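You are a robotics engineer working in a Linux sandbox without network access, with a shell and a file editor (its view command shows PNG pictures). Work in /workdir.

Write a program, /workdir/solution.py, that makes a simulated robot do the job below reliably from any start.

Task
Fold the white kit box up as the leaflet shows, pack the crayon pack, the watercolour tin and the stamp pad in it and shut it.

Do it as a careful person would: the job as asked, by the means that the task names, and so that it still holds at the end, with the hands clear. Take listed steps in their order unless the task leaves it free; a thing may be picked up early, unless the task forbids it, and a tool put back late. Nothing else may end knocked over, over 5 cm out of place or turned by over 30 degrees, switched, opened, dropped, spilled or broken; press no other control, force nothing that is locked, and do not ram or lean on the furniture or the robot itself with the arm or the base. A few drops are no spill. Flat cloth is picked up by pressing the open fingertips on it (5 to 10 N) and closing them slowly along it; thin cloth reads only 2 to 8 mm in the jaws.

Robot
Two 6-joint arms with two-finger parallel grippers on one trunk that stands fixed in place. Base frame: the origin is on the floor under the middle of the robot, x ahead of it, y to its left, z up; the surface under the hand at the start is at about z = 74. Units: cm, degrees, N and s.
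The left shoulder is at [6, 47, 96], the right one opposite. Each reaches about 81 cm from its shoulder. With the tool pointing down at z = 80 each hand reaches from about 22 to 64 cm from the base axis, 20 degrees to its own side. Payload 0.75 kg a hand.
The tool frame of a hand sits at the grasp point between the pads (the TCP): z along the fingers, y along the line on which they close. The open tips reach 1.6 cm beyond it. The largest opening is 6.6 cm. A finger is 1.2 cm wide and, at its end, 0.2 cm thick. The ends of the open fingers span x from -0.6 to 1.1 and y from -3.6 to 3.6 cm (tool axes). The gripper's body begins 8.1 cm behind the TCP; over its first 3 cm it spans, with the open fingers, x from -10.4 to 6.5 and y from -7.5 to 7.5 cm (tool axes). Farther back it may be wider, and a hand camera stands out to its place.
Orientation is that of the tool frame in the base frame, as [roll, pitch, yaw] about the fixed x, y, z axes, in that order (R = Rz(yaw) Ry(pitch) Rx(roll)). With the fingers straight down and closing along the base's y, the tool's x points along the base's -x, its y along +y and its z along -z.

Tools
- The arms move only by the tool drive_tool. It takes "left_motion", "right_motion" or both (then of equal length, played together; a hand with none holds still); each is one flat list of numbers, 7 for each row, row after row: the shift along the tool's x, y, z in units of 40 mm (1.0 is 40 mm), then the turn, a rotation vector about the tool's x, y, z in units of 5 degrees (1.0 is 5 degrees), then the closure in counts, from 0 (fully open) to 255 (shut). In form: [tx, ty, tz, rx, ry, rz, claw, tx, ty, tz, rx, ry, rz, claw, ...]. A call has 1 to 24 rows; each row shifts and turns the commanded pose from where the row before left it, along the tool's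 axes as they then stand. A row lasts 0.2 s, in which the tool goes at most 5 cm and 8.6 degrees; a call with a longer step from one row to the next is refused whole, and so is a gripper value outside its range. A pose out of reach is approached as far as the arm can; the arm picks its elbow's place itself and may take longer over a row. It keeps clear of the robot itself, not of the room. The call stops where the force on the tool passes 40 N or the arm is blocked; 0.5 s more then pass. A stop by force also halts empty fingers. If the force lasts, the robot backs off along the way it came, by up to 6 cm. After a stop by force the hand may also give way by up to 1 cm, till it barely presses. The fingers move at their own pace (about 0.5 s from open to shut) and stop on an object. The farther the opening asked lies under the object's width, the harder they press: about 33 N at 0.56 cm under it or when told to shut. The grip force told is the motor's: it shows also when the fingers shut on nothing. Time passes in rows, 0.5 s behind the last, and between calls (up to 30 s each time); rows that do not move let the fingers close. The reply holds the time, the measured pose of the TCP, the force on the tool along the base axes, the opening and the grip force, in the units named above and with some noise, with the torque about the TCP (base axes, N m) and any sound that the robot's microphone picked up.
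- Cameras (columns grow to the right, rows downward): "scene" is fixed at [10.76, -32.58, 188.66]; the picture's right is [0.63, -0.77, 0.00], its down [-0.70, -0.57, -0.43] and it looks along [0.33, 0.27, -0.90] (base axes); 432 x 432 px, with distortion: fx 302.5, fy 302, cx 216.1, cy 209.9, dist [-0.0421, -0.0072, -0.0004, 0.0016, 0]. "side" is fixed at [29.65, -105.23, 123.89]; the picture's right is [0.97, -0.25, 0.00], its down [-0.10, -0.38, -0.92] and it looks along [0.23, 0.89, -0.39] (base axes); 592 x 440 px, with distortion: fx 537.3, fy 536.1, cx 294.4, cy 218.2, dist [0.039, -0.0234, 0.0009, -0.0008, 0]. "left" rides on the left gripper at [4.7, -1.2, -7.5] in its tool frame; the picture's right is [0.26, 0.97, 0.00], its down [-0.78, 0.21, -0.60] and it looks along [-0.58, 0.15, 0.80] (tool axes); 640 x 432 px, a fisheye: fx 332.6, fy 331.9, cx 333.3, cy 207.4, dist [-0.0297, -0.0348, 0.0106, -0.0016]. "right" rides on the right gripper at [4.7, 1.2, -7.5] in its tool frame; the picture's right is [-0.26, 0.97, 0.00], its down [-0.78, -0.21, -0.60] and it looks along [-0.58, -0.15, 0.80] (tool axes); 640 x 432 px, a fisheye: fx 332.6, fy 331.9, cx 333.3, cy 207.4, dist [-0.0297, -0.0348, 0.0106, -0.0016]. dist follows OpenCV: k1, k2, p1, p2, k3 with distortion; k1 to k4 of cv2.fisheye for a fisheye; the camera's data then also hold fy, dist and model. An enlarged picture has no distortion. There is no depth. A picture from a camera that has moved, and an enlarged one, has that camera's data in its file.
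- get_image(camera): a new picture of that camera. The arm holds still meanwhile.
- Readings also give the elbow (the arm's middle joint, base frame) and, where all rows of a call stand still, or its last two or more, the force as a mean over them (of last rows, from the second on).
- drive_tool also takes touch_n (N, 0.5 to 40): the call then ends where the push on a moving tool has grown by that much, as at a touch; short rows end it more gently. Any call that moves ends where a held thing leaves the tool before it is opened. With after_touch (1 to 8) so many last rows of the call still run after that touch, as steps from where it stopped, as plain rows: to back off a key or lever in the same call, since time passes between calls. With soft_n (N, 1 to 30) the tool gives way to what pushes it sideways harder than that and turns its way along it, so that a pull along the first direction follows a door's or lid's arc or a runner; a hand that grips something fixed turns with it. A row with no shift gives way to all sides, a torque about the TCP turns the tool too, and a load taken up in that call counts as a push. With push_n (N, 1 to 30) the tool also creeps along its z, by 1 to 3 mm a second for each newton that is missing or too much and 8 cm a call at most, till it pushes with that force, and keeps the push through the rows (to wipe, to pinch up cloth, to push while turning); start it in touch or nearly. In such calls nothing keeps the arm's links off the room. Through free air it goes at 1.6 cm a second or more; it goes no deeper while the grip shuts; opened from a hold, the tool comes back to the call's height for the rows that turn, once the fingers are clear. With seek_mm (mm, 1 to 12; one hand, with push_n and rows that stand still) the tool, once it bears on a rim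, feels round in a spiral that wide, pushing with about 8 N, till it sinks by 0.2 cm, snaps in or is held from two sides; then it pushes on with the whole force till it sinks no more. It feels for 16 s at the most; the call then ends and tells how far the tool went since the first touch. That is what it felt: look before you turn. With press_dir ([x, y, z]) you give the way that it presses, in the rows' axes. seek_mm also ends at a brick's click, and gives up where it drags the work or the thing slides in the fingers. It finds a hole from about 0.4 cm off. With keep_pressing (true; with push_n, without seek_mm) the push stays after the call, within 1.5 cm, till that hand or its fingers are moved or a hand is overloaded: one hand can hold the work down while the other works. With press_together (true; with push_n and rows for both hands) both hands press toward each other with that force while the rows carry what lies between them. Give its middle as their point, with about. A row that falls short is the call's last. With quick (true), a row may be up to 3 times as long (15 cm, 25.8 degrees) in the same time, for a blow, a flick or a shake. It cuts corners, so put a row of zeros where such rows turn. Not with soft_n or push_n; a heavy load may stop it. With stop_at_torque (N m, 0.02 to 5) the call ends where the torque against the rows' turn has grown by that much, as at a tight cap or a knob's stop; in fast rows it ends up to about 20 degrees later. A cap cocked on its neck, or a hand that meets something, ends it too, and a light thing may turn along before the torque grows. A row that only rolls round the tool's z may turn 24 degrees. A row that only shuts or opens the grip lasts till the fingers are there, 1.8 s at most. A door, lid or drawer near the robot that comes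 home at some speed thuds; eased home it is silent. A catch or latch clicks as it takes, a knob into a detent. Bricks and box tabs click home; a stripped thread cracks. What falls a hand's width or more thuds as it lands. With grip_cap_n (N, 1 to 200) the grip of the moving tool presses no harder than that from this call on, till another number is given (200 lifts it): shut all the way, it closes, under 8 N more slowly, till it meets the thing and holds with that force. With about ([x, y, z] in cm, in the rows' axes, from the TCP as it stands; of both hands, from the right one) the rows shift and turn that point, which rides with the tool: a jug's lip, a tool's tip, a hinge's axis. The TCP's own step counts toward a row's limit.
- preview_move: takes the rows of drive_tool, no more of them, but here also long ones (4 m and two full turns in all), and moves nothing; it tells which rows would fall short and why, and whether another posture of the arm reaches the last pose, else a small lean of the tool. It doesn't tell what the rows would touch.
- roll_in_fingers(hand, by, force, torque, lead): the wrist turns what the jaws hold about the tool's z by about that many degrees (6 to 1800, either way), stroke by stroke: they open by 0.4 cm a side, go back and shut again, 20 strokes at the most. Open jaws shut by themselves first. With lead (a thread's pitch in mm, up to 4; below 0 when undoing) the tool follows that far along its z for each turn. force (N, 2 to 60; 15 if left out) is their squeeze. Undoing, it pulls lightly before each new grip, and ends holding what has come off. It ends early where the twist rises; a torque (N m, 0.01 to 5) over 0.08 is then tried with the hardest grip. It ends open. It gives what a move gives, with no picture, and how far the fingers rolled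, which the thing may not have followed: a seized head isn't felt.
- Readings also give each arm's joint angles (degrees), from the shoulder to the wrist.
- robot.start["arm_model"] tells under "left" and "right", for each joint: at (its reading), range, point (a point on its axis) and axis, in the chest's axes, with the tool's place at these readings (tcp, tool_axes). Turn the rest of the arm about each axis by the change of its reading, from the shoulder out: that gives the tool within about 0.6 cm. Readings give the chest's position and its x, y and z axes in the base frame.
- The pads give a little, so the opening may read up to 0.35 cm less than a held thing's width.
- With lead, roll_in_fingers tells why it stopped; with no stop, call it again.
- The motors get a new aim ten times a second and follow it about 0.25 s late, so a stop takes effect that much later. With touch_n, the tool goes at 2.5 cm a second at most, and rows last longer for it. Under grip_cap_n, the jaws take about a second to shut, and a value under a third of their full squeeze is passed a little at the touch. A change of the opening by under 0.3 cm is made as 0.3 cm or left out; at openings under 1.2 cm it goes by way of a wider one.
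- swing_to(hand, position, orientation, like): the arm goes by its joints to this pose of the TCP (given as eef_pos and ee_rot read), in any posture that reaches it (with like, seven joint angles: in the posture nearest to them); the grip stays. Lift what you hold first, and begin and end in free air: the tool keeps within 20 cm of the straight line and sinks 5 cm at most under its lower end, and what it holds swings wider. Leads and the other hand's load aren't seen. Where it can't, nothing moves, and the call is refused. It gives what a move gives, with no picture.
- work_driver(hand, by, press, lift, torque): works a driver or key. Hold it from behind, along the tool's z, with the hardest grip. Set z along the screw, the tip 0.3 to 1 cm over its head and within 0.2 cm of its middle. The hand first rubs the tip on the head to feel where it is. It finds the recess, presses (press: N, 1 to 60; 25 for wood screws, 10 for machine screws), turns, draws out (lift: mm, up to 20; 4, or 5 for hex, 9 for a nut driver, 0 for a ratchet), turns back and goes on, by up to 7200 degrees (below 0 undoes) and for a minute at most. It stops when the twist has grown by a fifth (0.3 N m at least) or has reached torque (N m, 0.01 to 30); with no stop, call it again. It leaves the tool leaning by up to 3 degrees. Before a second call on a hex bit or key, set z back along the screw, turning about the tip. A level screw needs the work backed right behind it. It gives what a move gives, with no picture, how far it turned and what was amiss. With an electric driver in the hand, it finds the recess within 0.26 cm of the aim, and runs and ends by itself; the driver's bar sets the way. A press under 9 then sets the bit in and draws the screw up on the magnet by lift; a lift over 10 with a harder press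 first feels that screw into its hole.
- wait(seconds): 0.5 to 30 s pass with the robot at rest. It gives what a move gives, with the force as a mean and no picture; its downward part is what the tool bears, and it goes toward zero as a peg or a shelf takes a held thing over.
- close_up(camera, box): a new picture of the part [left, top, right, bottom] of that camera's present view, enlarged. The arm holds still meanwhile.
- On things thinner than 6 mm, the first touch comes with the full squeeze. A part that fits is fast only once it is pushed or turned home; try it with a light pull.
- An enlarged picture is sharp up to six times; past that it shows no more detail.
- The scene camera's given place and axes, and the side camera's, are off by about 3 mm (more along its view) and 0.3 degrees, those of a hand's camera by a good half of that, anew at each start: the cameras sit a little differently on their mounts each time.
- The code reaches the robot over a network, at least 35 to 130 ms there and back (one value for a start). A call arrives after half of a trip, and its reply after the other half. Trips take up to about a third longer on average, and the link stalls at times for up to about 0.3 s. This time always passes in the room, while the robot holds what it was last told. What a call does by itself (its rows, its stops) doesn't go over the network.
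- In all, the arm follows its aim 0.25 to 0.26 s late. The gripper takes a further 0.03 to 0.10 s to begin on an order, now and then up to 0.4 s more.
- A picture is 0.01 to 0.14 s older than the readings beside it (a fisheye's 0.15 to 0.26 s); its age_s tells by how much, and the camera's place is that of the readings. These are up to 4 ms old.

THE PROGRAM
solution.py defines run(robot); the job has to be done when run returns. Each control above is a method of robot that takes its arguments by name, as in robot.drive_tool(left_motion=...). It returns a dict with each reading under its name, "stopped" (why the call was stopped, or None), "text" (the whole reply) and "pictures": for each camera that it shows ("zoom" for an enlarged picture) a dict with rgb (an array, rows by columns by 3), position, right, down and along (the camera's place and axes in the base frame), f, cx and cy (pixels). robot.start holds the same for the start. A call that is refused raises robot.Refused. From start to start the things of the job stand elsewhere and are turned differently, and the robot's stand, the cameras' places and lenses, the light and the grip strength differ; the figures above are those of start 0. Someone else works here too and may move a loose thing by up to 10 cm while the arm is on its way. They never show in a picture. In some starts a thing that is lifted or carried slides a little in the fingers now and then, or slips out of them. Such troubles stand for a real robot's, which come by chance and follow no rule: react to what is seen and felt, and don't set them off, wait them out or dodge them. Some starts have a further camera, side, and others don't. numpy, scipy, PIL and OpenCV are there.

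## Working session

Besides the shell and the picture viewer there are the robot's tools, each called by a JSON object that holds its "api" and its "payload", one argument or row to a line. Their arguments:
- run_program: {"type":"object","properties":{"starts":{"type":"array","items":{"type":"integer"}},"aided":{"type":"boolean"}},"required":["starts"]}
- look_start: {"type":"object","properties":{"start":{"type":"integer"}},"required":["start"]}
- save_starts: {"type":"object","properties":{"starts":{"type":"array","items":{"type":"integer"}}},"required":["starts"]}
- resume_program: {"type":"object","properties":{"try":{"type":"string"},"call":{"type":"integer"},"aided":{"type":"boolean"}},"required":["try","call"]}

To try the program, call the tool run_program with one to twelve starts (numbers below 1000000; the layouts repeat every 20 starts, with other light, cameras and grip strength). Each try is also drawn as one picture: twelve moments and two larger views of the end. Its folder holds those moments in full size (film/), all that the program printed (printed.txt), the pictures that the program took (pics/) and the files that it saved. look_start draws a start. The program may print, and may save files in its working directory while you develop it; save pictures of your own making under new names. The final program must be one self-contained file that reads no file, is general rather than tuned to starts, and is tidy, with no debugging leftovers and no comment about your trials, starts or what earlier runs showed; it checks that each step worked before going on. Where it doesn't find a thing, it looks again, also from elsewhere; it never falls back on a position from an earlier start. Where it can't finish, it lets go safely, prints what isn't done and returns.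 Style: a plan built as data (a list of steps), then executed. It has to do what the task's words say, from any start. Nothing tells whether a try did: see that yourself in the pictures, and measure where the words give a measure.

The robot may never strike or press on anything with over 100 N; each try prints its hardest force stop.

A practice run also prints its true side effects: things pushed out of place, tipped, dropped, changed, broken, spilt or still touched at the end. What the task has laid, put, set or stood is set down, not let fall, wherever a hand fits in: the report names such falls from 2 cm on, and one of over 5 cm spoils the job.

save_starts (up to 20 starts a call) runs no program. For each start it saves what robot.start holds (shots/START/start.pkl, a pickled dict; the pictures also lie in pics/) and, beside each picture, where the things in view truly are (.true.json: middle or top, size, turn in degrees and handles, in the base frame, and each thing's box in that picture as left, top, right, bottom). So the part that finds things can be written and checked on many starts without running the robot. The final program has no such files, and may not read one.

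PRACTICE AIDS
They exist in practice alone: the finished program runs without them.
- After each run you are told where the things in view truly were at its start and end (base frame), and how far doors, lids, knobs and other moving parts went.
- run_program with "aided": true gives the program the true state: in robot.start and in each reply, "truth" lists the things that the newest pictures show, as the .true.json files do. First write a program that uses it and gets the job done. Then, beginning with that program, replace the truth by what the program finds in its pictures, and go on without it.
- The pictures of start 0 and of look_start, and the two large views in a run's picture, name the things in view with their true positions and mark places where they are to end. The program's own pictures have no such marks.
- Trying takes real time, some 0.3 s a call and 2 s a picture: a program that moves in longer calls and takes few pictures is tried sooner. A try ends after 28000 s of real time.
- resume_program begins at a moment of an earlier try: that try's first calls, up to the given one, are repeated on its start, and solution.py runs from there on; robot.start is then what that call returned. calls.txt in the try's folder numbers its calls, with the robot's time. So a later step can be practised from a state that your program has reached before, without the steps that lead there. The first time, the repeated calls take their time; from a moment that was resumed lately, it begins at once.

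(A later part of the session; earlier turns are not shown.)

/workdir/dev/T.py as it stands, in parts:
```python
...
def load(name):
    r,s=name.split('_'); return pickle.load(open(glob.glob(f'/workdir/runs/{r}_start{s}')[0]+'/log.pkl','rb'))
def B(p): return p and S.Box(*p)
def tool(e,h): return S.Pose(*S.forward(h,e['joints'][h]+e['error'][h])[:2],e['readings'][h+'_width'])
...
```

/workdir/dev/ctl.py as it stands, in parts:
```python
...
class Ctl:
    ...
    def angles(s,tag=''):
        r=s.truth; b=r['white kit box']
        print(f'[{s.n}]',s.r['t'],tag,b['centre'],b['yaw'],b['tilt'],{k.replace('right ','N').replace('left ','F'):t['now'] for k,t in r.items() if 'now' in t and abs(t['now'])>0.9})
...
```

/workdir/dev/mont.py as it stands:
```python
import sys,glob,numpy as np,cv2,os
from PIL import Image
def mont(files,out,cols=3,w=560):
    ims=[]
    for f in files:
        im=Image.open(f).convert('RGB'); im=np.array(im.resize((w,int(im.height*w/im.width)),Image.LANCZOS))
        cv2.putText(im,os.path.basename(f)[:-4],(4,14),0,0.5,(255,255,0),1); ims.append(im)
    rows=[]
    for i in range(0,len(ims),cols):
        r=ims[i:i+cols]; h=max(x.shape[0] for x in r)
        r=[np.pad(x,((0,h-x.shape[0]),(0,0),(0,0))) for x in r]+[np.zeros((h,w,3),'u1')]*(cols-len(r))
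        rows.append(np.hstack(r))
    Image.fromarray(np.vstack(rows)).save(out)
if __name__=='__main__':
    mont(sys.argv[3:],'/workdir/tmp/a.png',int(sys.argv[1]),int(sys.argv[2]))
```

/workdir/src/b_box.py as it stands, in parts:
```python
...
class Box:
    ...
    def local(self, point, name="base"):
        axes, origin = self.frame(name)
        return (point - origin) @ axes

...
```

```bash
cd /workdir; ls runs/086_start5 | grep -v -e '^v0' -e '^v1' | head -20; ls -d runs/08[4-7]* | tr '\n' ' '; echo; python3 dev/T.py 086_5,086_0 7 'front,top,inner,near,far,NFE,FFE' | head -120
```

```text
calls.txt
film
film.png
log.pkl
marks.pkl
out.txt
pics
printed.txt
solution.py
runs/084_start0 runs/084_start1 runs/084_start12 runs/084_start14 runs/084_start3 runs/084_start7 runs/084_start8 runs/084_start9 runs/085_start0 runs/086_start0 runs/086_start1 runs/086_start2 runs/086_start3 runs/086_start4 runs/086_start5 runs/086_start6 runs/086_start7 runs/087_start10 runs/087_start11 runs/087_start12 runs/087_start13 runs/087_start14 runs/087_start15 runs/087_start16 runs/087_start17 runs/087_start18 runs/087_start19 runs/087_start8 runs/087_start9 
## 086_5 front top inner near far NFE FFE
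314 appr 41 5 45 78 79 86 87 | L5.3 14.7 7.3 R-0.5 -0.8 0.2
319 push 82 9 71 78 79 88 88 | L5.9 5.3 7.4 R-0.5 -0.8 0.2
325 push 84 11(4) 89 80 80 92 93 | L5.7 5.6 6.3 R-0.4 -0.8 0.2
331 push 87 11(4) 93 82 82 97 97(88) | L5.4 5.2 6.0 R-0.4 -0.8 0.2
337 push 83 11(4) 106 85 85 89 89 | L5.5 5.5 5.7 R-0.4 -0.8 0.2
343 push 85 12(4) 114 87 87 89 89 | L5.4 5.5 5.2 R-0.4 -0.8 0.2
349 push 85 12(4) 114 87 87 89 89 | L5.3 5.4 5.3 R-0.4 -0.8 0.2
355 push 84 13(4) 114 88 88 89 89 | L5.4 5.6 5.3 R-0.4 -0.8 0.2
367 push 83 12(4) 115 89 89 89 89 | L5.2 5.9 5.5 R-0.4 -0.8 0.2
373 push 83 12(4) 115(108) 89 89 89 89 | L5.2 6.0 5.3 R-0.4 -0.8 0.2
379 push 82 12(4) 115 90 90 89 89 | L5.2 6.0 5.4 R-0.4 -0.8 0.2
385 push 82 12(4) 115 90 90 89 89 | L5.3 6.0 5.5 R-0.4 -0.8 0.2
391 push 81 12(4) 114 90 90 89 89 | L5.3 6.2 5.5 R-0.4 -0.8 0.2
397 push 81 12(4) 114 90 90 89 89 | L5.3 6.2 5.6 R-0.4 -0.8 0.2
403 push 80 12(4) 113 90 90 89 89 | L5.3 6.2 5.6 R-0.4 -0.8 0.2
409 push 78 12(4) 111 90 90 89 89 | L5.4 6.2 5.7 R-0.5 -0.8 0.2
415 push 78 12(4) 111 90 90 89 89 | L5.5 6.0 5.5 R-0.4 -0.8 0.2
421 push 79 12(4) 112 90 90 89 89 | L5.4 5.4 5.4 R-0.4 -0.8 0.2
427 push 80 12(4) 113 90 90 89 89 | L5.4 5.3 5.2 R-0.4 -0.8 0.2
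433 push 82 12(4) 115 90 90 89 89 | L5.3 5.2 5.1 R-0.4 -0.8 0.2
451 <lam 49 5 69(120) 80 80 86 87 |
456 appr 49(41) 5 69(120) 80 81 86 87 |
464 appr 49 5 71(64) 80 81 86 87 | L5.2 9.9 7.8 R-0.5 -0.9 0.2
468 appr 49 5 69 80 81 86 87 | R-0.5 -0.9 0.2
473 push 77 7(0) 89(97) 80 81 87 87 | L5.6 5.5 6.8 R-0.5 -0.9 0.2
479 push 86 8(0) 100(108) 84 81 98(90) 89 | L5.2 5.1 5.9 R-0.5 -0.9 0.2
485 push 88 10(0) 114 84 84 89 89 | L5.2 5.5 5.4 R-0.5 -0.9 0.2
491 push 88 11(0) 114 85 85 89 89 | L5.1 5.5 5.4 R-0.5 -0.9 0.2
497 push 87 11(0) 113 85 85 89 89 | L5.1 5.9 5.4 R-0.5 -0.9 0.2
503 push 86 11(0) 113 86 86 89 89 | L4.9 6.2 5.8 R-0.5 -0.8 0.2
509 push 86 11(0) 113(121) 86 86 89 89 | L4.8 6.3 5.9 R-0.5 -0.8 0.2
515 push 85 11(0) 112(120) 86 86 89 89 | L4.9 6.5 6.1 R-0.5 -0.9 0.2
521 push 81 11(0) 107(116) 86 86 88 88 | L5.1 6.9 6.2 R-0.5 -0.9 0.2
527 push 78 11(0) 106 87 87 88 88 | L5.2 6.9 6.3 R-0.5 -0.9 0.2
533 push 76 11(0) 105 86 86 88 88 | L5.3 6.7 6.1 R-0.5 -0.9 0.2
539 push 77 11(0) 108 88 88 88 88 | L5.3 6.1 5.8 R-0.5 -0.9 0.2
545 push 78 11(0) 113 90 90 89 89 | L5.1 5.6 5.6 R-0.5 -0.9 0.2
551 push 79 11(0) 113 90 90 89 89 | L5.2 5.6 5.3 R-0.5 -0.9 0.2
557 push 80 11(0) 114 90 90 89 89 | L5.2 5.4 5.4 R-0.5 -0.9 0.2
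563 push 81 11(0) 116(123) 90 90 89 89 | L5.2 5.4 5.1 R-0.5 -0.8 0.2
569 push 82 11(0) 117 90 90 89 89 | L5.1 5.3 5.2 R-0.5 -0.8 0.2
576 appr 83 11(0) 117 90 90 89 89 | L5.1 5.3 4.9
583 sque 83 11(0) 117 90 90 89 89 | L5.1 5.4 4.9 R-5.6 7.3 3.8 w5.1
587 sque 84 12(0) 120(133) 90 90 89 89 | L5.2 5.2 4.8 R-5.6 6.8 3.5 w3.8
591 sque 86 9(0) 126(138) 90 90 89 89 | L5.2 5.0 4.8 R-5.5 6.9 3.3 w3.5 up[ 0 -3]
596 sque 88 10(0) 128(140) 89 89 89 89 | L5.0 4.5 4.7 R-5.5 7.2 3.6 w3.0
600 sque 86 10(0) 121(131) 88 88 89 89 | L5.0 4.6 4.6 R-5.6 6.9 3.7 w3.5
604 sque 85 10(0) 118(130) 88 88 89 89 | L5.1 4.6 4.6 R-5.7 7.0 4.0 w3.5
608 sque 85 10(0) 117(130) 88 88 89 89 | L5.1 4.5 4.5 R-5.4 7.4 5.0 w4.1
612 sque 85 10(0) 117 88 88 89 89 | L5.1 4.5 4.5 R-5.5 7.5 5.7 w5.1
616 sque 85 10(0) 117 88 88 89 89 | L5.1 4.5 4.5 R-5.5 7.5 6.4 w5.1
620 sque 85 10(0) 117 88 88 89 89 | L5.1 4.5 4.5 R-5.6 7.5 7.3 w5.1
624 sque 85 10(0) 117 88 88 89 89 | L5.1 4.5 4.5
651 <lam 50 5(-7) 77(88) 79 81 86 87 |
656 appr 50 5(-7) 77(88) 80 81 86 87 |
663 take 50 5(-7) 76(88) 80 80 86 87 | L9.6 -0.1 3.0 w0.2
673 brin 50 5(-7) 76(88) 79 81 86 87 |
678 appr 50 5(-7) 76(88) 80 81 86 87 |
686 appr 50 5(-7) 76(88) 80 81 86 87 | R-0.5 -0.7 0.2
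691 push 72 7(-7) 95(109) 80 81 86 87 | L5.8 5.7 6.5 R-0.5 -0.7 0.2
697 push 71 7(-7) 100(115) 82 82 86 87 | L5.8 5.3 6.4 R-0.5 -0.7 0.2
703 push 78 8(-7) 114(134) 90 90 89 89 | L5.2 5.0 5.1 R-0.5 -0.7 0.2
709 push 80 8(-7) 116(135) 90 90 89 89 | L5.1 4.2 4.9 R-0.5 -0.7 0.2
716 appr 81 9(-7) 117(135) 90 90 89 89 | L5.2 2.4 3.4
723 sque 82 9(-7) 117(131) 90 90 89 89 | L5.2 2.4 3.4 R-5.5 7.5 3.9 w5.1
727 sque 83 8(-7) 120(135) 90 90 89 89 | L5.4 2.3 3.4 R-5.6 6.9 3.7 w4.0
731 sque 84 8(-7) 122(137) 90 90 89 89 | L5.3 2.2 3.4 R-5.6 6.8 3.6 w3.8
735 sque 85 6(-7) 126(139) 90 90 89 89 | L5.3 2.1 3.3 R-5.6 6.8 3.4 w3.6
739 sque 88 9(-7) 129(146) 90 90 90 90 | L5.3 1.9 3.1 R-5.5 6.9 3.1 w3.2 up[ 0 -3]
743 sque 89 11(-7) 133(149) 90 90 90 90 | L5.2 1.8 3.2 R-5.5 7.0 3.0 w2.8
747 sque 90 12(-7) 136(151) 89 90 90 90 | L5.1 1.6 3.4 R-5.6 7.0 2.3 w2.8
755 sque 91 50 126(133) 90 90 90 90 | R-5.6 7.6 2.2 w1.1
765 sque 90 67(45) 113(133) 88 88 90 90 | L4.7 5.5 5.9 R-5.6 7.8 1.8 w0.8
772 sque 90 71(45) 109(133) 88 88 90 90 | L4.6 5.6 5.8 R-5.6 7.8 1.7 w0.8
779 sque 90 81(45) 100(129) 89 89 90 90 | L4.6 5.5 5.8 R-5.6 7.8 1.6 w0.8
793 carr 90 80 100(91) 89 89 90 90 |
## 086_0 front top inner near far NFE FFE
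302 appr 41 3 46 77 80 87 86 | R-0.5 -0.8 0.2
307 push 88 8 72 77 80 90 89 | L5.6 5.4 7.1 R-0.5 -0.8 0.2
313 push 86 10 88 79 80 90 89 | L5.5 5.9 6.5 R-0.5 -0.8 0.2
319 push 85 10 95 81 81 88 88 | L5.5 6.0 6.0 R-0.5 -0.7 0.2
325 push 86 10 102 82 82 89 89 | L5.5 5.9 6.0 R-0.5 -0.7 0.2
331 push 87 10 109(97) 84 84 89 89 | L5.3 6.1 5.8 R-0.5 -0.7 0.2
337 push 87 11 114(101) 85(78) 85 89 89 | L5.1 6.0 5.7 R-0.5 -0.7 0.2
343 push 87 11 114(104) 86(78) 86 89 89 | L5.2 6.2 5.7 R-0.5 -0.7 0.2
349 push 86 11 114(104) 86(78) 86 89 89 | L5.2 6.1 5.8 R-0.5 -0.7 0.2
355 push 80 10 107 86(78) 86 88 88 | L5.2 7.0 5.9 R-0.6 -0.7 0.2
361 push 78 10 106(98) 86(78) 86 88 88 | L5.2 6.5 6.1 R-0.6 -0.7 0.2
367 push 78 10 110(100) 88(78) 88 88 88 | L5.1 5.9 5.9 R-0.5 -0.7 0.2
373 push 80 10 114(105) 90(78) 90 89 89 | L5.1 5.7 5.3 R-0.5 -0.7 0.2
379 push 81 10 116(109) 90(78) 90 89 89 | L5.1 5.6 5.2 R-0.5 -0.7 0.2
385 push 83 10 118(111) 90(78) 90 89 89 | L5.1 5.4 5.1 R-0.5 -0.7 0.2
392 appr 83 10 118(111) 90 90 89 89 | L5.2 5.4 4.8
399 sque 83 10 118(109) 90 90 89 89 | L5.2 5.3 4.8 R-5.7 7.4 3.9 w5.1
403 sque 84 10 121 90 90 89 89 | L5.2 5.2 4.7 R-5.7 7.2 3.6 w3.9
407 sque 86 9 125 90 90 89 89 | L5.3 5.1 4.6 R-5.8 7.0 3.3 w3.4 up[ 0 -2]
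412 sque 87 9 128 89 89 89 89 | L5.2 4.7 4.6 R-5.8 7.0 3.2 w3.1
416 sque 88 9 132 89 89 90 90 | L5.1 4.7 4.6 R-5.8 7.2 3.2 w2.7
420 sque 88 9 130 89 89 90 90 | L5.1 4.7 4.6 R-5.7 7.1 3.2 w3.0
424 sque 88 9 132 89 89 90 90 | L5.1 4.6 4.6 R-5.7 7.2 3.2 w2.7
428 sque 88 9 131 89 89 90 90 | L5.1 4.5 4.5 R-5.7 7.1 3.2 w2.8
432 sque 88 9 131 89 89 90 90 | L5.0 4.5 4.5 R-5.7 7.1 3.2 w2.8
440 sque 88 9 131 89 89 90 90 | L5.0 4.5 4.5 R-5.7 7.1 3.3 w2.8
467 <lam 50 4 77 82 81 87 86 |
472 appr 50 4 77 82 81 87 86 |
479 take 50 4 77 82 81 87 86 | L-10.2 0.2 3.0 w0.2
489 brin 50 4 76 82 81 87 86 |
494 appr 50 4 76 82 81 87 86 |
502 appr 50 4 76 82 81 87 86 | R-0.8 -0.6 0.2
507 push 73 5 95 82 81 87 86 | L5.6 5.7 6.8 R-0.8 -0.6 0.2
513 push 80 6 104 85 85 95(87) 94(87) | L5.4 5.3 5.8 R-0.8 -0.6 0.1
519 push 79 7 116 90 90 89 89 | L5.1 4.8 4.9 R-0.8 -0.6 0.1
526 appr 82 7 119 90 90 89 89 | L5.2 2.5 3.3
533 sque 82 7 119 90 90 89 89 | L5.3 2.5 3.2 R-6.0 7.5 4.1 w5.0
537 sque 83 8 121 90 90 89 89 | L5.3 2.4 3.2 R-5.9 7.3 3.7 w4.1
541 sque 85 8 124 90 90 89 89 | L5.3 2.2 3.3 R-5.9 7.1 3.4 w3.6
545 sque 89 9 132 88 88 90 90 | L5.1 1.9 3.3 R-5.9 7.3 3.1 w2.3
550 sque 90 9 133 88 88 90 90 | L5.1 1.8 3.3 R-5.8 7.1 2.9 w2.7
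554 sque 90 10 133 88 88 90 90 | L5.2 1.7 3.3 R-5.8 7.2 3.2 w2.4Exception ignored on flushing sys.stdout:
BrokenPipeError: [Errno 32] Broken pipe
```

```bash
cd /workdir; awk '/^def rolled|^def push_inner|^def squeeze|^def roll_over/{p=1} /the steps: the lid/{p=0} p' runs/086_start5/solution.py | head -120
```

```text
def rolled(box, front, slope):
    """The box with its front wall at an angle, and the inner wall sloping down from that by so much."""
    return box.folded(front=front, inner=180 + slope - front - box.angles["top"])


def push_inner_wall(job):
    """The left fingertips raise the front wall by the inner wall, and press this down on the ears.

    The ears stand too high as long as the side walls lean out, and these right themselves only slowly.
    """
    arms, upright, reach = job.arms, 84, 3.2

    def finger(box):
        return tool_at(box.point("inner", 6.0, 14.12 + reach, -CARD / 2), aim(box.heading - 108, 44), 0.0, UNDERSIDE)

    def rolling(box):
        slope = sum(box.angles[name] for name in ("front", "top", "inner")) - 180
        stages = [rolled(box, front, max(slope, angle)) for front, angle in ((62, -60), (75, -32), (upright - 3, -10))]
        return [finger(box).shifted(-2.5 * box.frame("inner")[0][:, 2]), *map(finger, (box, *stages))]

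    job.approach({LEFT: rolling})
    arms.go(LEFT, *rolling(job.box)[1:], pace=0.9)
    box = rolled(job.box, upright - 3, -10)
    for _ in range(20):
        height = box.local(arms.reached(LEFT).tip)[2] - 0.4
        slope = np.degrees(np.arcsin(np.clip((6.05 - height) / reach, -0.6, 0.8)))
        box = job.see(rolled(box, box.angles["front"], slope), [LEFT])
        if slope > 26:
            return
        step = box.local(finger(rolled(box, upright, slope + 6)).tip) - box.local(finger(rolled(box, box.angles["front"], slope)).tip)
        arms.go(LEFT, arms.pose(LEFT).shifted(box.direction(0, np.clip(0.6 * step[1], -0.35, 0.35))))
        arms.bear({LEFT: 14})
        arms.wait(2.5)
    raise Setback("the inner wall does not go down")


def squeeze_home(job):
    """The right jaws fold the inner wall against the front wall, and the left fingers press it into its slots."""
    arms = job.arms

    def straddle(box, height):
        inside, outside = (np.interp(height, [2.0, 2.5, 3.2, 4.1], v) for v in ([6.6, 5.9, 5.2, 4.9], [8.6, 8.7, 9.0, 10.0]))
        axes = rot(box.direction(0, 1), -9) @ tool_axes(-Z, box.direction(0, -1))
        return tool_at(box(-5.4, (inside + outside) / 2, height), axes, outside - inside)

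    def on_ridge(box):
        return tool_at(box(5.5, 7.8, 5.8), aim(box.heading - 97, 20), 0.0, KNUCKLE)

    job.approach({RIGHT: lambda box: [straddle(box, height) for height in (9, 4, 2)]})
    box = job.box
    arms.settle({RIGHT: straddle(box, 5.0)})
    for _ in range(14):
        height = box.local(arms.reached(RIGHT).tip)[2]
        if height < 2.7:
            break
        arms.go(RIGHT, straddle(box, max(height - 0.65, 2.0)), pace=0.5)
        arms.wait(1)
        job.see(rolled(job.box, 86, np.interp(height, [2, 4.5], [65, 30])))
    else:
        raise Setback("the jaws do not get down over the inner wall")
    arms.lift([LEFT], 2.5)
    arms.go(RIGHT, straddle(box, 2.0), pace=0.5)
    arms.jaws([RIGHT], 0.0)
    arms.go(LEFT, on_ridge(box).shifted(Z * 2.5))
    box = job.see(box.folded(front=90, top=45, inner=125, near=89, far=89, **dict.fromkeys(FRONT_EARS, 90)), HANDS)
    clicks = arms.clicks
    arms.press({LEFT: on_ridge(box)}, 12)
    for force in (16, 18, 20, 20, 22, 22, 24, 24, 24):
        arms.bear({LEFT: force})
        arms.jaws([RIGHT], 1.4)
        arms.wait(3)
        arms.jaws([RIGHT], 0.0)
        arms.wait(1)
        job.see()
        if arms.clicks >= clicks + 2:
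            break
    arms.bear({LEFT: 6})
    arms.jaws([RIGHT], 3.5)
    arms.lift([RIGHT], 8)
    arms.lift([LEFT], 6)
    job.box = box.folded(front=90, top=82, inner=97) if arms.clicks > clicks else box.folded(front=55, top=45, inner=60)


def roll_over(job):
    """Roll the inner wall over the front ears and squeeze it home until its tabs click."""
    hold_base(job)
    push_inner_wall(job)
    squeeze_home(job)
    job.park()
```

```bash
cd /workdir; for s in 9 10; do awk '/== roll the/{p=1} p' runs/087_start$s/out.txt | grep -v -e 'push_inner' | cut -c1-230 | head -34; echo; done
```

```text
== roll the inner wall over
[335] 450s approach: [38.  -2.3 74.1] th 11 up [ 0. -0.]  | R [-0.5 -1.   0.5] e[-0.1  0.1 -0. ] F[ 4  5 18] w0.0
[371] 490s approach: [38.  -2.2 74.2] th 11 up [-0. -0.] lid=-6 | L [5.6 5.5 4.7] e[-0.5 -0.2 -1. ] F[-2 -1 13] w0.0
  [379] TXT stopped in row 1 (right hand): the held thing left the tool; the commanded pose is now the measured one
roll the inner wall over: the jaws do not get down over the inner wall
[400] 525s <lambda>: [39.6 -3.4 74.2] th 18 up [ 0. -0.] front=48 top=4 inner=72 back=18 lid=-2 near=79 NFE=80 NW=1 far=80
[405] 534s approach: [39.6 -3.4 74.1] th 18 up [-0.  0.] flap=-6 NW=-4
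[412] 539s take: [39.5 -3.5 74.1] th 18 up [-0.  0.] flap=-9 | L [10.  -0.2  3.4] e[ 0. -0. -0.] F[  7 -10   2] w0.18 ## off [0.  0.2 0. ] 0d FW-8
[422] 552s bring: [38.  -2.3 74.1] th 12 up [-0.  0.] flap=0 NW=1 FW=-5 ## off [ 0.1  0.2 -0. ] 0d flap-7
[427] 561s approach: [38.  -2.3 74.1] th 12 up [-0.  0.] flap=-10 NW=-5 FW=-7
[435] 570s approach: [38.2 -2.1 74.1] th 12 up [-0. -0.] NW=-2 | R [-0.7 -0.9  0.5] e[-0.1  0.3 -0. ] F[ 6  7 18] w0.0
[459] 600s approach: [38.2 -2.1 74.2] th 12 up [-0. -0.] front=79 inner=115 flap=-12 | L [5.6 4.7 4.6] e[-0.4 -0.5 -0.6] F[ 0 -5 12] w0.0 ## off [ 0.1  0.2 -0. ] 0d lid+9 NFE-8
  [466] TXT stopped in row 1 (right hand): the held thing left the tool; the commanded pose is now the measured one
roll the inner wall over: the jaws do not get down over the inner wall
  [474] TXT stopped in row 3 (right hand): the held thing left the tool; the commanded pose is now the measured one
[488] 636s <lambda>: [34.6 -4.  74.1] th 25 up [-0.  0.] front=47 top=4 inner=72 flap=0 near=77 NFE=78 NW=1 far=79 FW=-5 ## off [ 0.1  0.2 -0. ] 0d flap-11 NW-7
[493] 645s approach: [34.6 -4.  74.1] th 25 up [-0.  0.] flap=-15 FW=-10 ## off [0.1 0.2 0. ] 1d NW-9
[500] 650s take: [34.6 -4.1 74.1] th 24 up [-0.  0.] NW=-8 FW=0 | L [10.1 -0.2  3.2] e[ 0.1 -0.2 -0.1] F[0 2 6] w0.18 ## off [0.1 0.1 0. ] 1d FW-10
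[510] 663s bring: [37.8 -2.4 74.1] th 12 up [ 0. -0.] flap=0 NW=1 FW=-4 ## off [ 0.1  0.2 -0. ] 0d flap-7
[515] 672s approach: [37.8 -2.4 74.1] th 12 up [ 0. -0.] flap=-2 NW=-2 FW=-1
[523] 681s approach: [37.9 -2.3 74.1] th 12 up [ 0. -0.]  | R [-0.4 -0.9  0.5] e[-0.   0.3 -0. ] F[ 8  8 18] w0.0
[577] 737s approach: [37.4 -0.6 74.2] th 14 up [ 0. -0.] front=82 inner=119 | L [5.6 2.9 3.2] e[-0.6  0.2 -1.6] F[ 0 -2  9] w0.0
  [588] TXT right hand out of reach, approached as far as the arm can: row 3 (row 3: the arm would meet the robot's body; short by 0.3 cm and 0.0 degrees)
  [589] TXT right hand out of reach, approached as far as the arm can: row 1 (row 1: the arm would meet the robot's body; short by 1.1 cm and 2.0 degrees)
roll the inner wall over: the jaws do not get down over the inner wall
[606] 771s <lambda>: [37.4 -1.6 74.1] th 28 up [-0.  0.] front=48 top=4 inner=73 back=20 near=76 NFE=77 NW=1 far=81
[611] 782s approach: [37.4 -1.5 74.1] th 28 up [-0.  0.] back=17 lid=-5 NW=-1 FW=0
[617] 786s take: [37.5 -1.5 74.2] th 28 up [ 0. -0.] NW=-4 | L [10.1 -0.4  3.3] e[ 0.1 -0.1 -0.2] F[-2  7  2] w0.18
[627] 799s bring: [38.2 -2.3 74.1] th 12 up [-0. -0.] lid=-2 NW=1
[632] 808s approach: [38.2 -2.3 74.1] th 12 up [-0. -0.] NW=-1
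[640] 817s approach: [38.3 -2.2 74.1] th 12 up [-0. -0.]  | R [-0.6 -1.   0.5] e[-0.1  0.2 -0. ] F[ 4  5 20] w0.0
[682] 862s approach: [38.3 -2.  74.2] th 12 up [-0. -0.] front=83 inner=119 lid=-5 | L [5.7 4.9 4.5] e[-0.2 -0.3 -0.4] F[-2 -2 17] w0.0
roll the inner wall over: the jaws do not get down over the inner wall
[710] 897s <lambda>: [34.1 -3.3 74.1] th 8 up [-0.  0.] front=49 top=4 inner=73 lid=-2 near=80 NFE=87 far=80

== roll the inner wall over
[321] 438s approach: [38.2 -1.8 74.1] th 12 up [0. 0.]  | R [ 0.3 -0.4 -0. ] e[-0.1  0.2 -0. ] F[-2 -2 21] w0.0
roll the inner wall over: the inner wall does not go down
[392] 510s <lambda>: [38.5 -2.  74.1] th 11 up [0. 0.] front=48 top=4 inner=63 back=17 near=80 NFE=86 far=80 FFE=86
[397] 519s approach: [38.5 -2.  74.1] th 11 up [0. 0.] 
[406] 529s approach: [38.5 -2.  74.1] th 11 up [0. 0.]  | R [ 0.3 -0.5 -0.1] e[ 0.   0.1 -0. ] F[ 1 -1 22] w0.0
[436] 565s approach: [38.5 -1.9 74.2] th 12 up [ 0. -0.] inner=117 | L [5.3 4.8 4.4] e[-0.5 -0.4 -0.5] F[-2 -3 14] w0.0 ## off [-0.1 -0.4 -0. ] 1d NFE-10
roll the inner wall over: the jaws do not get down over the inner wall
[461] 598s <lambda>: [34.8 -6.5 74.1] th -4 up [-0. -0.] front=47 top=3 inner=67 near=72 NFE=74 far=80 FFE=87
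[465] 603s approach: [34.8 -6.5 74.1] th -4 up [0. 0.] 
[472] 608s take: [34.9 -6.5 74.1] th -4 up [-0.  0.]  | R [ 9.9 -0.3  2.9] e[ 0.1 -0.1 -0.1] F[10  6  3] w0.19
[481] 619s bring: [36.8 -3.5 74.1] th 6 up [-0.  0.] back=19
[485] 626s approach: [36.8 -3.5 74.1] th 6 up [ 0. -0.] back=16
[492] 632s take: [36.7 -3.5 74.2] th 6 up [-0.  0.] lid=-5 | R [9.9 0.  3. ] e[ 0.   0.  -0.1] F[13 10 -1] w0.19
[501] 642s bring: [37.3 -3.  74.1] th 8 up [0. 0.] back=19 lid=-3
[506] 652s approach: [37.3 -3.  74.1] th 8 up [0. 0.] back=17 lid=-5
[513] 657s take: [37.2 -3.  74.2] th 9 up [-0. -0.]  | L [10.  -0.3  3.2] e[ 0. -0. -0.] F[ 11 -13   0] w0.19
[523] 670s bring: [38.3 -1.6 74.2] th 13 up [-0. -0.] lid=-3
[528] 680s approach: [38.3 -1.6 74.1] th 13 up [0. 0.] flap=3
[537] 689s approach: [38.3 -1.6 74.1] th 13 up [ 0. -0.]  | R [-0.  -0.4 -0.1] e[-0.4  0.1 -0. ] F[-3 -2 24] w0.0
roll the inner wall over: the inner wall does not go down
[608] 764s <lambda>: [38.5 -3.4 74.1] th 11 up [-0.  0.] front=52 top=4 inner=70 NFE=86 FFE=86 ## off [-0.2 -0.5  0. ] 1d NFE-44
[613] 773s approach: [38.5 -3.4 74.1] th 11 up [-0.  0.]  ## off [-0.2 -0.4  0. ] 1d NFE-44
[622] 783s approach: [38.5 -3.3 74.1] th 11 up [-0.  0.]  | R [-0.2 -0.5 -0.1] e[-0.3 -0.  -0. ] F[-7 -6 25] w0.0 ## off [-0.2 -0.4  0. ] 1d NFE-44
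[652] 823s approach: [38.6 -3.2 74.2] th 11 up [-0. -0.]  | L [5.4 5.1 4.6] e[-0.3 -0.3 -0.4] F[-1 -2 17] w0.0 ## off [-0.1 -0.4 -0. ] 1d NFE-36
roll the inner wall over: the jaws do not get down over the inner wall
[677] 855s <lambda>: [34.2 -4.9 74.1] th 9 up [-0.  0.] front=51 top=4 inner=70 near=80 NFE=86 far=80 FFE=86
NOT DONE roll the inner wall over
END [34.1 -5.2 74.1] th 8 up [0. 0.] front=52 top=5 inner=69 back=18 lid=-5 near=80 NFE=85 NBE=91 far=80 FFE=87 FBE=89 real 2523
```

```bash
cd /workdir; sed -n 370,395p runs/087_start9/calls.txt | cut -c1-260; cat dev/raw.py | head -30; python3 dev/T.py 087_9 7 'front,top,inner,near,far,NFE,FFE' 330-410
```

```text
370 490.4 s close_up
371 490.5 s get_image
372 491.4 s drive_tool
373 492.6 s drive_tool
374 493.3 s drive_tool
375 494.3 s drive_tool
376 495.5 s drive_tool
377 497.0 s wait
378 498.0 s drive_tool
379 499.4 s drive_tool
380 500.1 s drive_tool
381 501.7 s wait
382 502.8 s drive_tool
383 504.2 s drive_tool
384 505.2 s drive_tool
385 505.9 s drive_tool
386 507.2 s drive_tool
387 508.4 s drive_tool
388 509.3 s drive_tool
389 510.4 s drive_tool
390 515.8 s drive_tool
391 517.6 s drive_tool
392 518.4 s swing_to
393 522.5 s drive_tool
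394 523.3 s swing_to
395 524.1 s swing_to
"""raw pictures of log entries: python3 dev/raw.py RUN:N[:cams] ..."""
import sys,glob,pickle,os
fs=[]
for a in sys.argv[1:]:
    r,n,*c=a.split(':'); d=glob.glob(f'/workdir/runs/{r}*')[0]; L=pickle.load(open(d+'/log.pkl','rb'))
    e=min(L,key=lambda e:abs(e['n']-int(n)))
    fs+=[d+'/'+p['rgb'] for cam,p,_ in e['shots'] if not c or cam in c[0]]
os.system(f'python3 /workdir/dev/mont.py {4 if len(fs)>6 else 3 if len(fs)>4 else 2} {480 if len(fs)>6 else 600 if len(fs)>4 else 800} '+' '.join(fs))
## 087_9 front top inner near far NFE FFE
335 appr 42 4 48 78 78 88 88 | R-0.3 -0.8 0.5
340 push 76 10 84 78 78 88 88 | L6.2 5.8 6.8 R-0.4 -0.8 0.5
346 push 76 10 91 80 80 86 86 | L6.3 5.9 6.3 R-0.4 -0.8 0.5
352 push 86 10 94 83 83 100(89) 100(89) | L5.9 5.5 5.9 R-0.3 -0.8 0.5
358 push 78 11 101 84 84 88 88 | L6.1 6.1 5.9 R-0.3 -0.8 0.5
364 push 82 11 116 90 90 89 89 | L5.6 5.7 4.9 R-0.3 -0.8 0.5
371 appr 83 11 118 90 90 89 89 | L5.7 5.7 4.6
400 <lam 48 4 72 79 80 80 88 |
405 appr 48 4 72 80 81 80 88 |
```

```bash
cd /workdir; cat > tmp/p1.py <<'E'
import sys; sys.path.insert(0,'dev')
from T import *
for run in sys.argv[1:]:
  for d in sorted(glob.glob(f'runs/{run}_start*'),key=lambda s:int(s.split('start')[1])):
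    L=pickle.load(open(d+'/log.pkl','rb')); tries=[]; cur=None
    for e in L:
        if e['step']!=7: continue
        if e['caller']=='push_inner_wall':
            if cur is None: cur=[]; tries.append(cur)
            t=B(e['true']); p=t.local(tool(e,'left').tip); a=t.angles
            cur.append(f"{a['front']:.0f}/{min(a['near'],a['far']):.0f}/{p[1]:.1f},{p[2]:.1f}"+('!' if max(a['near front ear'],a['far front ear'])>93 else ''))
        else: cur=None
    for k,c in enumerate(tries[:2]): print(d.split('start')[1],k,' '.join(c))
E
python3 tmp/p1.py 087
```

```text
8 0 80/74/5.8,7.1 79/76/5.7,6.7 87/80/5.6,6.2! 86/80/5.9,6.2! 86/81/6.3,6.2! 84/82/6.8,6.2! 80/83/7.2,6.3 80/83/7.2,6.2 78/83/7.3,6.3
8 1 77/80/5.5,6.9 82/82/5.7,6.3! 81/86/5.7,5.7 84/89/5.7,5.2 84/89/5.7,5.2 83/89/5.7,5.3 82/90/6.1,5.4 82/90/6.2,5.5 81/90/6.2,5.6
9 0 76/78/5.8,6.8 76/80/5.9,6.3 86/83/5.5,5.9! 78/84/6.1,5.9 82/90/5.7,4.9
9 1 69/79/5.9,6.8 71/81/5.7,6.3 75/90/4.8,5.2
10 0 77/74/5.3,7.0 79/76/5.1,6.6 89/81/4.9,6.1! 82/81/5.7,6.1! 82/82/5.6,5.9! 82/83/5.7,6.0! 82/84/5.7,6.0 82/85/5.8,6.0 81/86/6.0,5.9
10 1 72/80/5.1,6.8 82/83/4.9,6.1! 79/90/4.9,5.1 81/90/4.4,4.7
11 0 80/79/5.6,7.0 77/80/5.8,6.5 83/82/5.3,6.2! 79/84/5.4,6.1 80/86/5.4,5.6 82/88/5.5,5.3 83/89/5.5,5.3 83/90/5.5,5.2 83/90/5.6,5.3
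11 1 70/80/5.8,6.9 79/84/5.2,6.1! 77/90/5.0,5.4 78/90/4.7,5.1 80/90/4.5,4.9
12 0 71/78/5.9,7.2 70/79/5.8,6.4 83/83/5.2,5.8! 83/84/5.6,5.6! 77/85/5.8,5.8! 77/86/5.6,5.7! 74/90/5.2,5.2 75/90/5.0,5.0 76/90/4.6,5.0
12 1 67/80/5.6,6.6 70/82/5.1,6.1 76/90/4.5,4.8
13 0 80/76/6.3,7.0 78/79/6.3,6.6 88/80/5.8,6.0! 90/82/6.4,5.4 89/83/6.6,5.5 88/84/6.9,5.7 87/84/7.3,6.0 77/84/8.3,6.2 74/84/8.1,6.2
13 1 73/80/5.8,6.8 88/84/5.4,6.0! 82/90/6.0,5.1 83/90/5.9,4.7
14 0 81/78/6.3,7.0 77/80/6.6,6.5 84/82/6.1,6.0! 79/84/6.4,5.9 80/86/6.0,5.8 84/89/6.1,5.1 83/89/6.2,5.1 83/90/6.1,5.2 83/90/6.2,5.2
14 1 71/81/6.2,6.7 72/82/5.9,6.4 78/90/5.3,5.3 79/90/5.0,4.8 81/90/4.8,4.6
15 0 81/76/5.4,7.0 80/78/5.3,6.7 88/82/5.2,6.0! 81/83/5.9,6.0 82/85/5.9,5.7 84/87/6.0,5.5 84/88/6.0,5.5 84/88/6.1,5.5 83/89/6.5,5.7
15 1 74/80/5.1,6.8 85/82/5.0,6.0! 86/87/5.5,5.2 86/87/5.5,5.2 85/88/5.6,5.3 84/88/6.0,5.4 84/88/6.1,5.6 83/89/6.4,5.8 82/89/6.6,5.8
16 0 80/76/5.4,7.3 76/79/5.6,6.6 89/80/4.8,5.9! 89/80/5.5,5.8! 88/81/5.8,6.1! 87/81/6.3,6.5 78/82/7.1,6.2 74/82/7.0,6.4 74/83/6.4,6.3
16 1 74/80/5.4,6.8 84/82/5.0,5.9! 84/89/5.3,5.0
17 0 78/77/5.7,7.2 76/79/5.6,6.5 90/83/5.0,5.8! 84/88/5.7,4.8
17 1 71/79/5.5,6.8 74/81/5.2,6.1 81/90/4.8,4.3
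18 0 85/79/5.8,7.1 82/81/6.3,6.4 83/82/6.3,6.1 84/84/6.4,5.9 85/86/6.4,5.9 85/86/6.5,5.8 83/87/7.1,6.0 80/87/7.2,6.2 77/87/7.6,5.9
18 1 74/81/5.9,6.6 84/84/5.5,6.0! 83/90/5.6,5.0
19 0 85/80/5.3,7.1 82/81/5.9,6.3 83/83/6.1,6.0 83/84/6.1,5.9 84/86/6.2,5.9 83/87/6.3,6.0 82/87/6.8,6.0 80/88/6.9,6.2 78/88/7.1,6.0
19 1 76/80/5.1,6.9 87/81/5.1,6.1! 88/84/5.5,5.4 88/84/5.6,5.5 87/85/6.1,5.7 86/86/6.5,6.0 78/86/7.3,6.2 73/86/7.4,6.2 73/87/6.6,6.3
```

```bash
cd /workdir; cat > tmp/p2.py <<'E'
import sys; sys.path.insert(0,'dev')
from T import *
rows=[]
for d in sorted(glob.glob(f'runs/087_start*')):
    for e in pickle.load(open(d+'/log.pkl','rb')):
        if e['step']==7 and e['caller']=='push_inner_wall':
            t,f=B(e['true']),B(e['found']); p=t.local(tool(e,'left').tip); q=f.local(tool(e,'left').tip)
            rows.append([t.angles[k] for k in('front','near','far')]+[f.angles[k] for k in('front','near','far')]+[q[1],q[2],q[1]-p[1],q[2]-p[2],int(d.split('start')[1])])
r=np.array(rows); print(len(r))
for lo,hi in((70,82),(82,86),(86,88.5),(88.5,92)):
    m=r[(r[:,1]>=lo)&(r[:,1]<hi)]
    print(lo,hi,len(m),'err front/near/far',*[np.percentile(m[:,3+i]-m[:,i],[2,25,50,75,98]).round(0) for i in range(3)],'z',np.percentile(m[:,7],[2,25,50,75,98]).round(2))
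print('dv',np.percentile(r[:,8],[2,25,50,75,98]),'dz',np.percentile(r[:,9],[2,25,50,75,98]))
# wall angle implied by tip and seen front
f=np.radians(r[:,3]); hv=8.15+5.31*np.cos(f)+.66*np.cos(f+.17); hz=5.31*np.sin(f)+.66*np.sin(f+.17)
ear=hz+(r[:,7]-.55-hz)*(hv-7.68)/(hv-r[:,6]-.38)
for lo,hi in((70,82),(82,84),(84,86),(86,88.5),(88.5,92)):
    m=(r[:,1]>=lo)&(r[:,1]<hi); print(lo,hi,np.percentile(ear[m],[2,10,25,50,75,90,98]).round(2).tolist())
E
python3 tmp/p2.py; sed -n 1,140p src/c_vision.py | grep -n -i -e 'spread' -e 'prior' | head -20
```

```text
304
70 82 86 err front/near/far [-1.  0.  1.  1.  2.] [-3. -2. -1. -1.  0.] [-1. -0. -0.  0.  1.] z [6.1 6.5 6.7 6.9 7.2]
82 86 97 err front/near/far [-4.  0.  1.  1.  2.] [-7. -5. -3. -2.  2.] [-1. -0.  0.  0.  1.] z [5.4 5.9 6.  6.2 6.4]
86 88.5 37 err front/near/far [-1.  0.  1.  1.  2.] [-10.  -6.  -5.   1.   3.] [-1. -1. -0. -0.  1.] z [5.1 5.5 5.9 6.  6.2]
88.5 92 83 err front/near/far [-1.  0.  1.  1.  2.] [-12.  -9.  -1.   1.   1.] [-1. -1. -0. -0.  0.] z [4.7 5.  5.1 5.3 5.8]
dv [-0.6 -0.2  0.1  0.4  0.5] dz [-0. -0.  0.  0.  0.]
70 82 [5.66, 5.79, 5.88, 5.99, 6.07, 6.16, 6.26]
82 84 [5.58, 5.63, 5.7, 5.75, 5.81, 5.87, 5.89]
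84 86 [5.49, 5.57, 5.63, 5.69, 5.82, 5.85, 5.89]
86 88.5 [5.32, 5.44, 5.51, 5.63, 5.8, 5.84, 5.89]
88.5 92 [5.22, 5.29, 5.34, 5.38, 5.44, 5.48, 5.59]
14:STILL_SPREAD = np.array([1.0, 1.0, 0.4, 2.5, 2.5, 3.0] + [6.0 if crease in ("back", "lid") else 4.0 for crease in CREASES])
15:MOVED_SPREAD = np.array([1.5, 1.5, 0.8, 4.0, 4.0, 5.0] + [0.5 if crease == "top" else 10.0 for crease in CREASES])
16:RESTING_SPREAD = np.array([9.0, 9.0, 0.08, 0.3, 0.3, 9.0] + [10.0] * len(CREASES))
17:LATCHED_SPREAD = np.array([9.0] * 6 + [0.5 if crease in LATCHED else 10.0 for crease in CREASES])
18:TIPPED_SPREAD = np.r_[MOVED_SPREAD[:6], np.zeros(len(CREASES))]
19:GOODS_SPREAD = np.array([1.2, 1.2, 0.5, 1.5, 1.5, 8.0] + [0.01] * 5)
20:HELD_SPREAD = np.array([1.0, 1.0, 0.8, 8.0, 8.0, 4.0] + [0.01] * 5)
```

```bash
cd /workdir; sed -n 235,410p src/c_vision.py
```

```text
        yield (motion_rows(state, borders.owner, borders.points[:, 2], borders.across, view.camera, view.twists),
               TAP * (taps - evidence.shape[1] // 2), np.take_along_axis(peaks, taps, 1))


def contact_clues(rows, gaps, gain):
    return rows, np.repeat(gaps[:, None], CHOICES, 1), np.outer(np.full(len(gaps), gain), np.eye(CHOICES)[0])


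def table_clues(state):
    """The corners of the base may well lie on the table, where they are close to it."""
    points = np.array([state(*corner) for corner in state.shape.panels["base"].outline])
    return contact_clues(motion_rows(state, [0] * 4, points, np.tile(Z, (4, 1))), TABLE + state.shape.thickness / 2 - points[:, 2], 3.0)


def grip_clues(state, grip, q):
    """A pinched panel lies along the pads."""
    place, axes = forward(grip.hand, q)[:2]
    points, normal = place + np.array([[-2, 0, 1], [2, 0, 1], [0, 0, -1.5]]) @ axes.T, state.frame(grip.panel)[0][:, 2]
    rows = motion_rows(state, [state.shape.names.index(grip.panel)] * 3, points, np.tile(normal, (3, 1)),
                       grip.hand, joint_twists(grip.hand, q))
    return contact_clues(rows, state.local(points, grip.panel)[:, 2], 5.0)


def fit(start, errors, covariance, views, contacts):
    """Fit a state and the errors of cameras and arms to the views, given the covariance of both."""
    state, now, count = start, errors, len(covariance) - len(errors)
    for reach in (3.5, 1.0):
        clues = contacts(state, now)
        for view in views:
            view.locate(now)
            clues += edge_clues(state, view, reach)
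        if not clues:
            return Fit(start, errors, covariance, -np.inf, *np.zeros((2, len(start.shape.names))))
        change, spread = beam_search(*map(np.concatenate, zip(*clues)), np.r_[state.change_to(start), errors - now], covariance)
        state, now = state.changed(change[:count]), now + change[count:]
    tallies = np.zeros((3, len(state.shape.names)))
    for view in views:
        view.locate(now)
        borders = visible_borders(state, view)
        if len(borders.owner):
            evidence, clear = edge_evidence(borders, view, 2 * TAP)
            support, weight = np.maximum(evidence.max(1), 0), clear * np.where(borders.backed.any(1), 0.4, 1)
            for tally, values in zip(tallies, (support - 2.0 * weight, weight, weight * (support > 1.2 * clear))):
                np.add.at(tally, borders.owner, values)
    return Fit(state, now, spread, tallies[0].sum(), *tallies[1:])


def wanting(result, share, panels=slice(None)):
    """Whether less than this share of the borders in plain view has been found in the pictures."""
    return result.found[panels].sum() < share * result.seen[panels].sum() - 0.5


def likely_places(state, views, middles, headings, count=3):
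    """The state moved to those of the given places and headings where it best covers what looks like it."""
    found = []
    for heading in headings:
        turned, scores = state.turned(Z, heading - state.heading, state.middle), 0
        shifts = np.c_[middles - state.middle[:2], np.zeros(len(middles))][:, None]
        inside = turned.points()
        for view in views:
            borders = visible_borders(turned, view, whole=True)
            around = (borders.points[:, 2] + 1.3 * borders.across)[~borders.backed.any(1)]
            scores += view.sample(inside[::len(inside) // 60] + shifts)[2].mean(1) - view.sample(around + shifts)[2].mean(1)
        found.append((scores.max(), turned.changed(np.r_[shifts[scores.argmax(), 0], np.zeros(len(state.angles) + 3)])))
    return [place for _, place in sorted(found, key=lambda option: -option[0])[:count]]


def grid(low, high, spacing):
    return corners(*(along(a, b, spacing) for a, b in zip(low[:2], high)), [0])[:, :2]


class Eyes:
    """Takes the pictures, and keeps what they have told of the cameras and of the arms."""

    def __init__(self, arms):
        self.arms = arms
        self.fixed = {camera: picture for camera, picture in arms.robot.start["pictures"].items() if camera in FIXED_CAMERAS}
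        self.white, self.box = {}, FLAT
        self.errors, self.covariance = np.zeros(len(LASTING_ERRORS)), np.diag(LASTING_ERRORS ** 2)

    def view(self, camera, points, hue):
        if camera in HANDS:
            reply = self.arms.robot.get_image(camera=camera)
        else:
            whole = self.fixed[camera]
            spots = pixels(whole, (points[:, None] + corners(*[[-4, 4]] * 3) - whole["position"]) @ camera_axes(whole))
            window = np.clip([spots.min((0, 1)), spots.max((0, 1))], 0, whole["rgb"].shape[1::-1])
            reply = self.arms.robot.close_up(camera=camera, box=np.int32(window).ravel().tolist())
        picture = next(iter(reply["pictures"].values()))
        if camera not in self.white:
            colours = picture["rgb"].reshape(-1, 3)
            self.white[camera] = np.median(colours[colours.sum(1) >= np.percentile(colours.sum(1), 80)], 0)
        view = View(camera, picture, self.white[camera], self.arms, self.errors)
        view.look_for(hue)
        return view

    def views(self, points, hands, hue=None):
        """With one fixed camera alone, both hands' cameras have to give the depth."""
        return [self.view(camera, points, hue) for camera in (*self.fixed, *(hands if len(self.fixed) > 1 else HANDS))]

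    def fit(self, start, spread, views, contacts=lambda state, errors: []):
        covariance = np.diag(np.r_[spread, PASSING_ERRORS] ** 2)
        covariance[len(spread):, len(spread):] += self.covariance
        return fit(start, self.errors, covariance, views, contacts)

    def learn(self, result):
        """Keep the lasting part of the fitted errors, and tell the arms all of theirs."""
        count = len(self.errors)
        prior = self.covariance + np.diag(PASSING_ERRORS ** 2)
        gain = self.covariance @ np.linalg.inv(prior)
        self.errors = self.errors + gain @ (result.errors - self.errors)
        self.covariance = self.covariance - gain @ (prior - result.covariance[-count:, -count:]) @ gain.T
        self.covariance += np.diag(LASTING_ERRORS / 40) ** 2
        for hand in HANDS:
            self.arms.arm[hand].error = result.errors[SLOTS[hand]]

    def fit_box(self, expected, spread, views, grips, lost):
        """The best fit; where parts of it find no edges, other places and angles are tried as well."""
        def contacts(state, errors):
            return [table_clues(state), *(grip_clues(state, grip, self.arms.read_joints(grip.hand) + errors[SLOTS[grip.hand]])
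                                          for grip in grips)]

        def better(starts, spread=spread):
            return max([best, *(self.fit(start, spread, views, contacts) for start in starts)], key=merit)

        def merit(result):
            return result.score - 2.5 * np.log1p((expected.change_to(result.state) / spread) ** 2).sum()

        def swung():
            return (best.state.folded(back=back, lid=lid) for back in (15, 40, 65, 90) for lid in (10, 35, 60, 90))

        best = self.fit(expected, spread, views, contacts)
        if lost or wanting(best, 0.7):
            middles = grid(expected.middle - 13.5, expected.middle + 13.5, 1.5)
            headings = expected.heading + (np.arange(-180, 180, 6) if lost else np.arange(-42, 43, 6))
            best = better(likely_places(expected, views[:len(self.fixed)], middles, headings))
        if expected.latched and wanting(best, 0.75, BLANK.carried[:, CREASES.index("back")]):
            best = better(swung())
        if wanting(best, 0.8):
            best = better((tipped_back(best.state, by) for by in (-15, 0, 15, 30)), np.maximum(spread, TIPPED_SPREAD))
        for index, crease in enumerate(CREASES):
            if spread[6 + index] > 1 and wanting(best, 0.65, BLANK.carried[:, index]):
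                best = better(best.state.folded({crease: angle}) for angle in range(0, 125, 18))
        return best

    def find_box(self, expected, hands=(), grips=(), lost=False):
        """The box's state near the one expected, or anywhere if it is lost; None if nothing fits."""
        spread = np.minimum(STILL_SPREAD + 0.3 * np.abs(self.box.change_to(expected)), MOVED_SPREAD)
        if expected.latched:
            expected, spread = expected.folded(LATCHED), np.minimum(spread, LATCHED_SPREAD)
        if not grips and expected.tilt < 4:
            expected, spread = expected.placed(*expected.place), np.minimum(spread, RESTING_SPREAD)
        views = self.views(corners(*zip(*WORK_AREA)) if lost else expected.points(), hands)
        best = self.fit_box(expected, spread, views, grips, lost)
        self.last = best, views
        if wanting(best, 0.6) or best.found.sum() < 10:
            return None
        self.learn(best)
        # An angle that the pictures hardly tell keeps its value, so that it cannot creep from look to look.
        change, doubt = expected.change_to(best.state), np.sqrt(np.diag(best.covariance))[:len(spread)]
        change[6:] *= (np.abs(change) > 2 * doubt ** 2 / spread)[6:]
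        self.box = expected.changed(change)
        return self.box

    def find_goods(self, goods, expected=None, hands=(), spread=GOODS_SPREAD):
        """The state of one of the goods, near the one expected or anywhere on the table; None if nothing fits."""
        views = self.views(expected.points() if expected else corners(*zip(*WORK_AREA)), hands, goods.hue)
        starts = [expected] if expected else likely_places(
            block(goods).placed(0, 0, 0, 0.3), views[:len(self.fixed)], grid(*WORK_AREA, 1.5), np.arange(-180, 0, 15))
        best = max((self.fit(start, spread, views) for start in starts), key=lambda result: result.score)
        self.last = best, views
        if wanting(best, 0.6 if expected else 0.45) or best.found.sum() < 4:
            return None
        if hands:
            self.learn(best)
        return best.state
```

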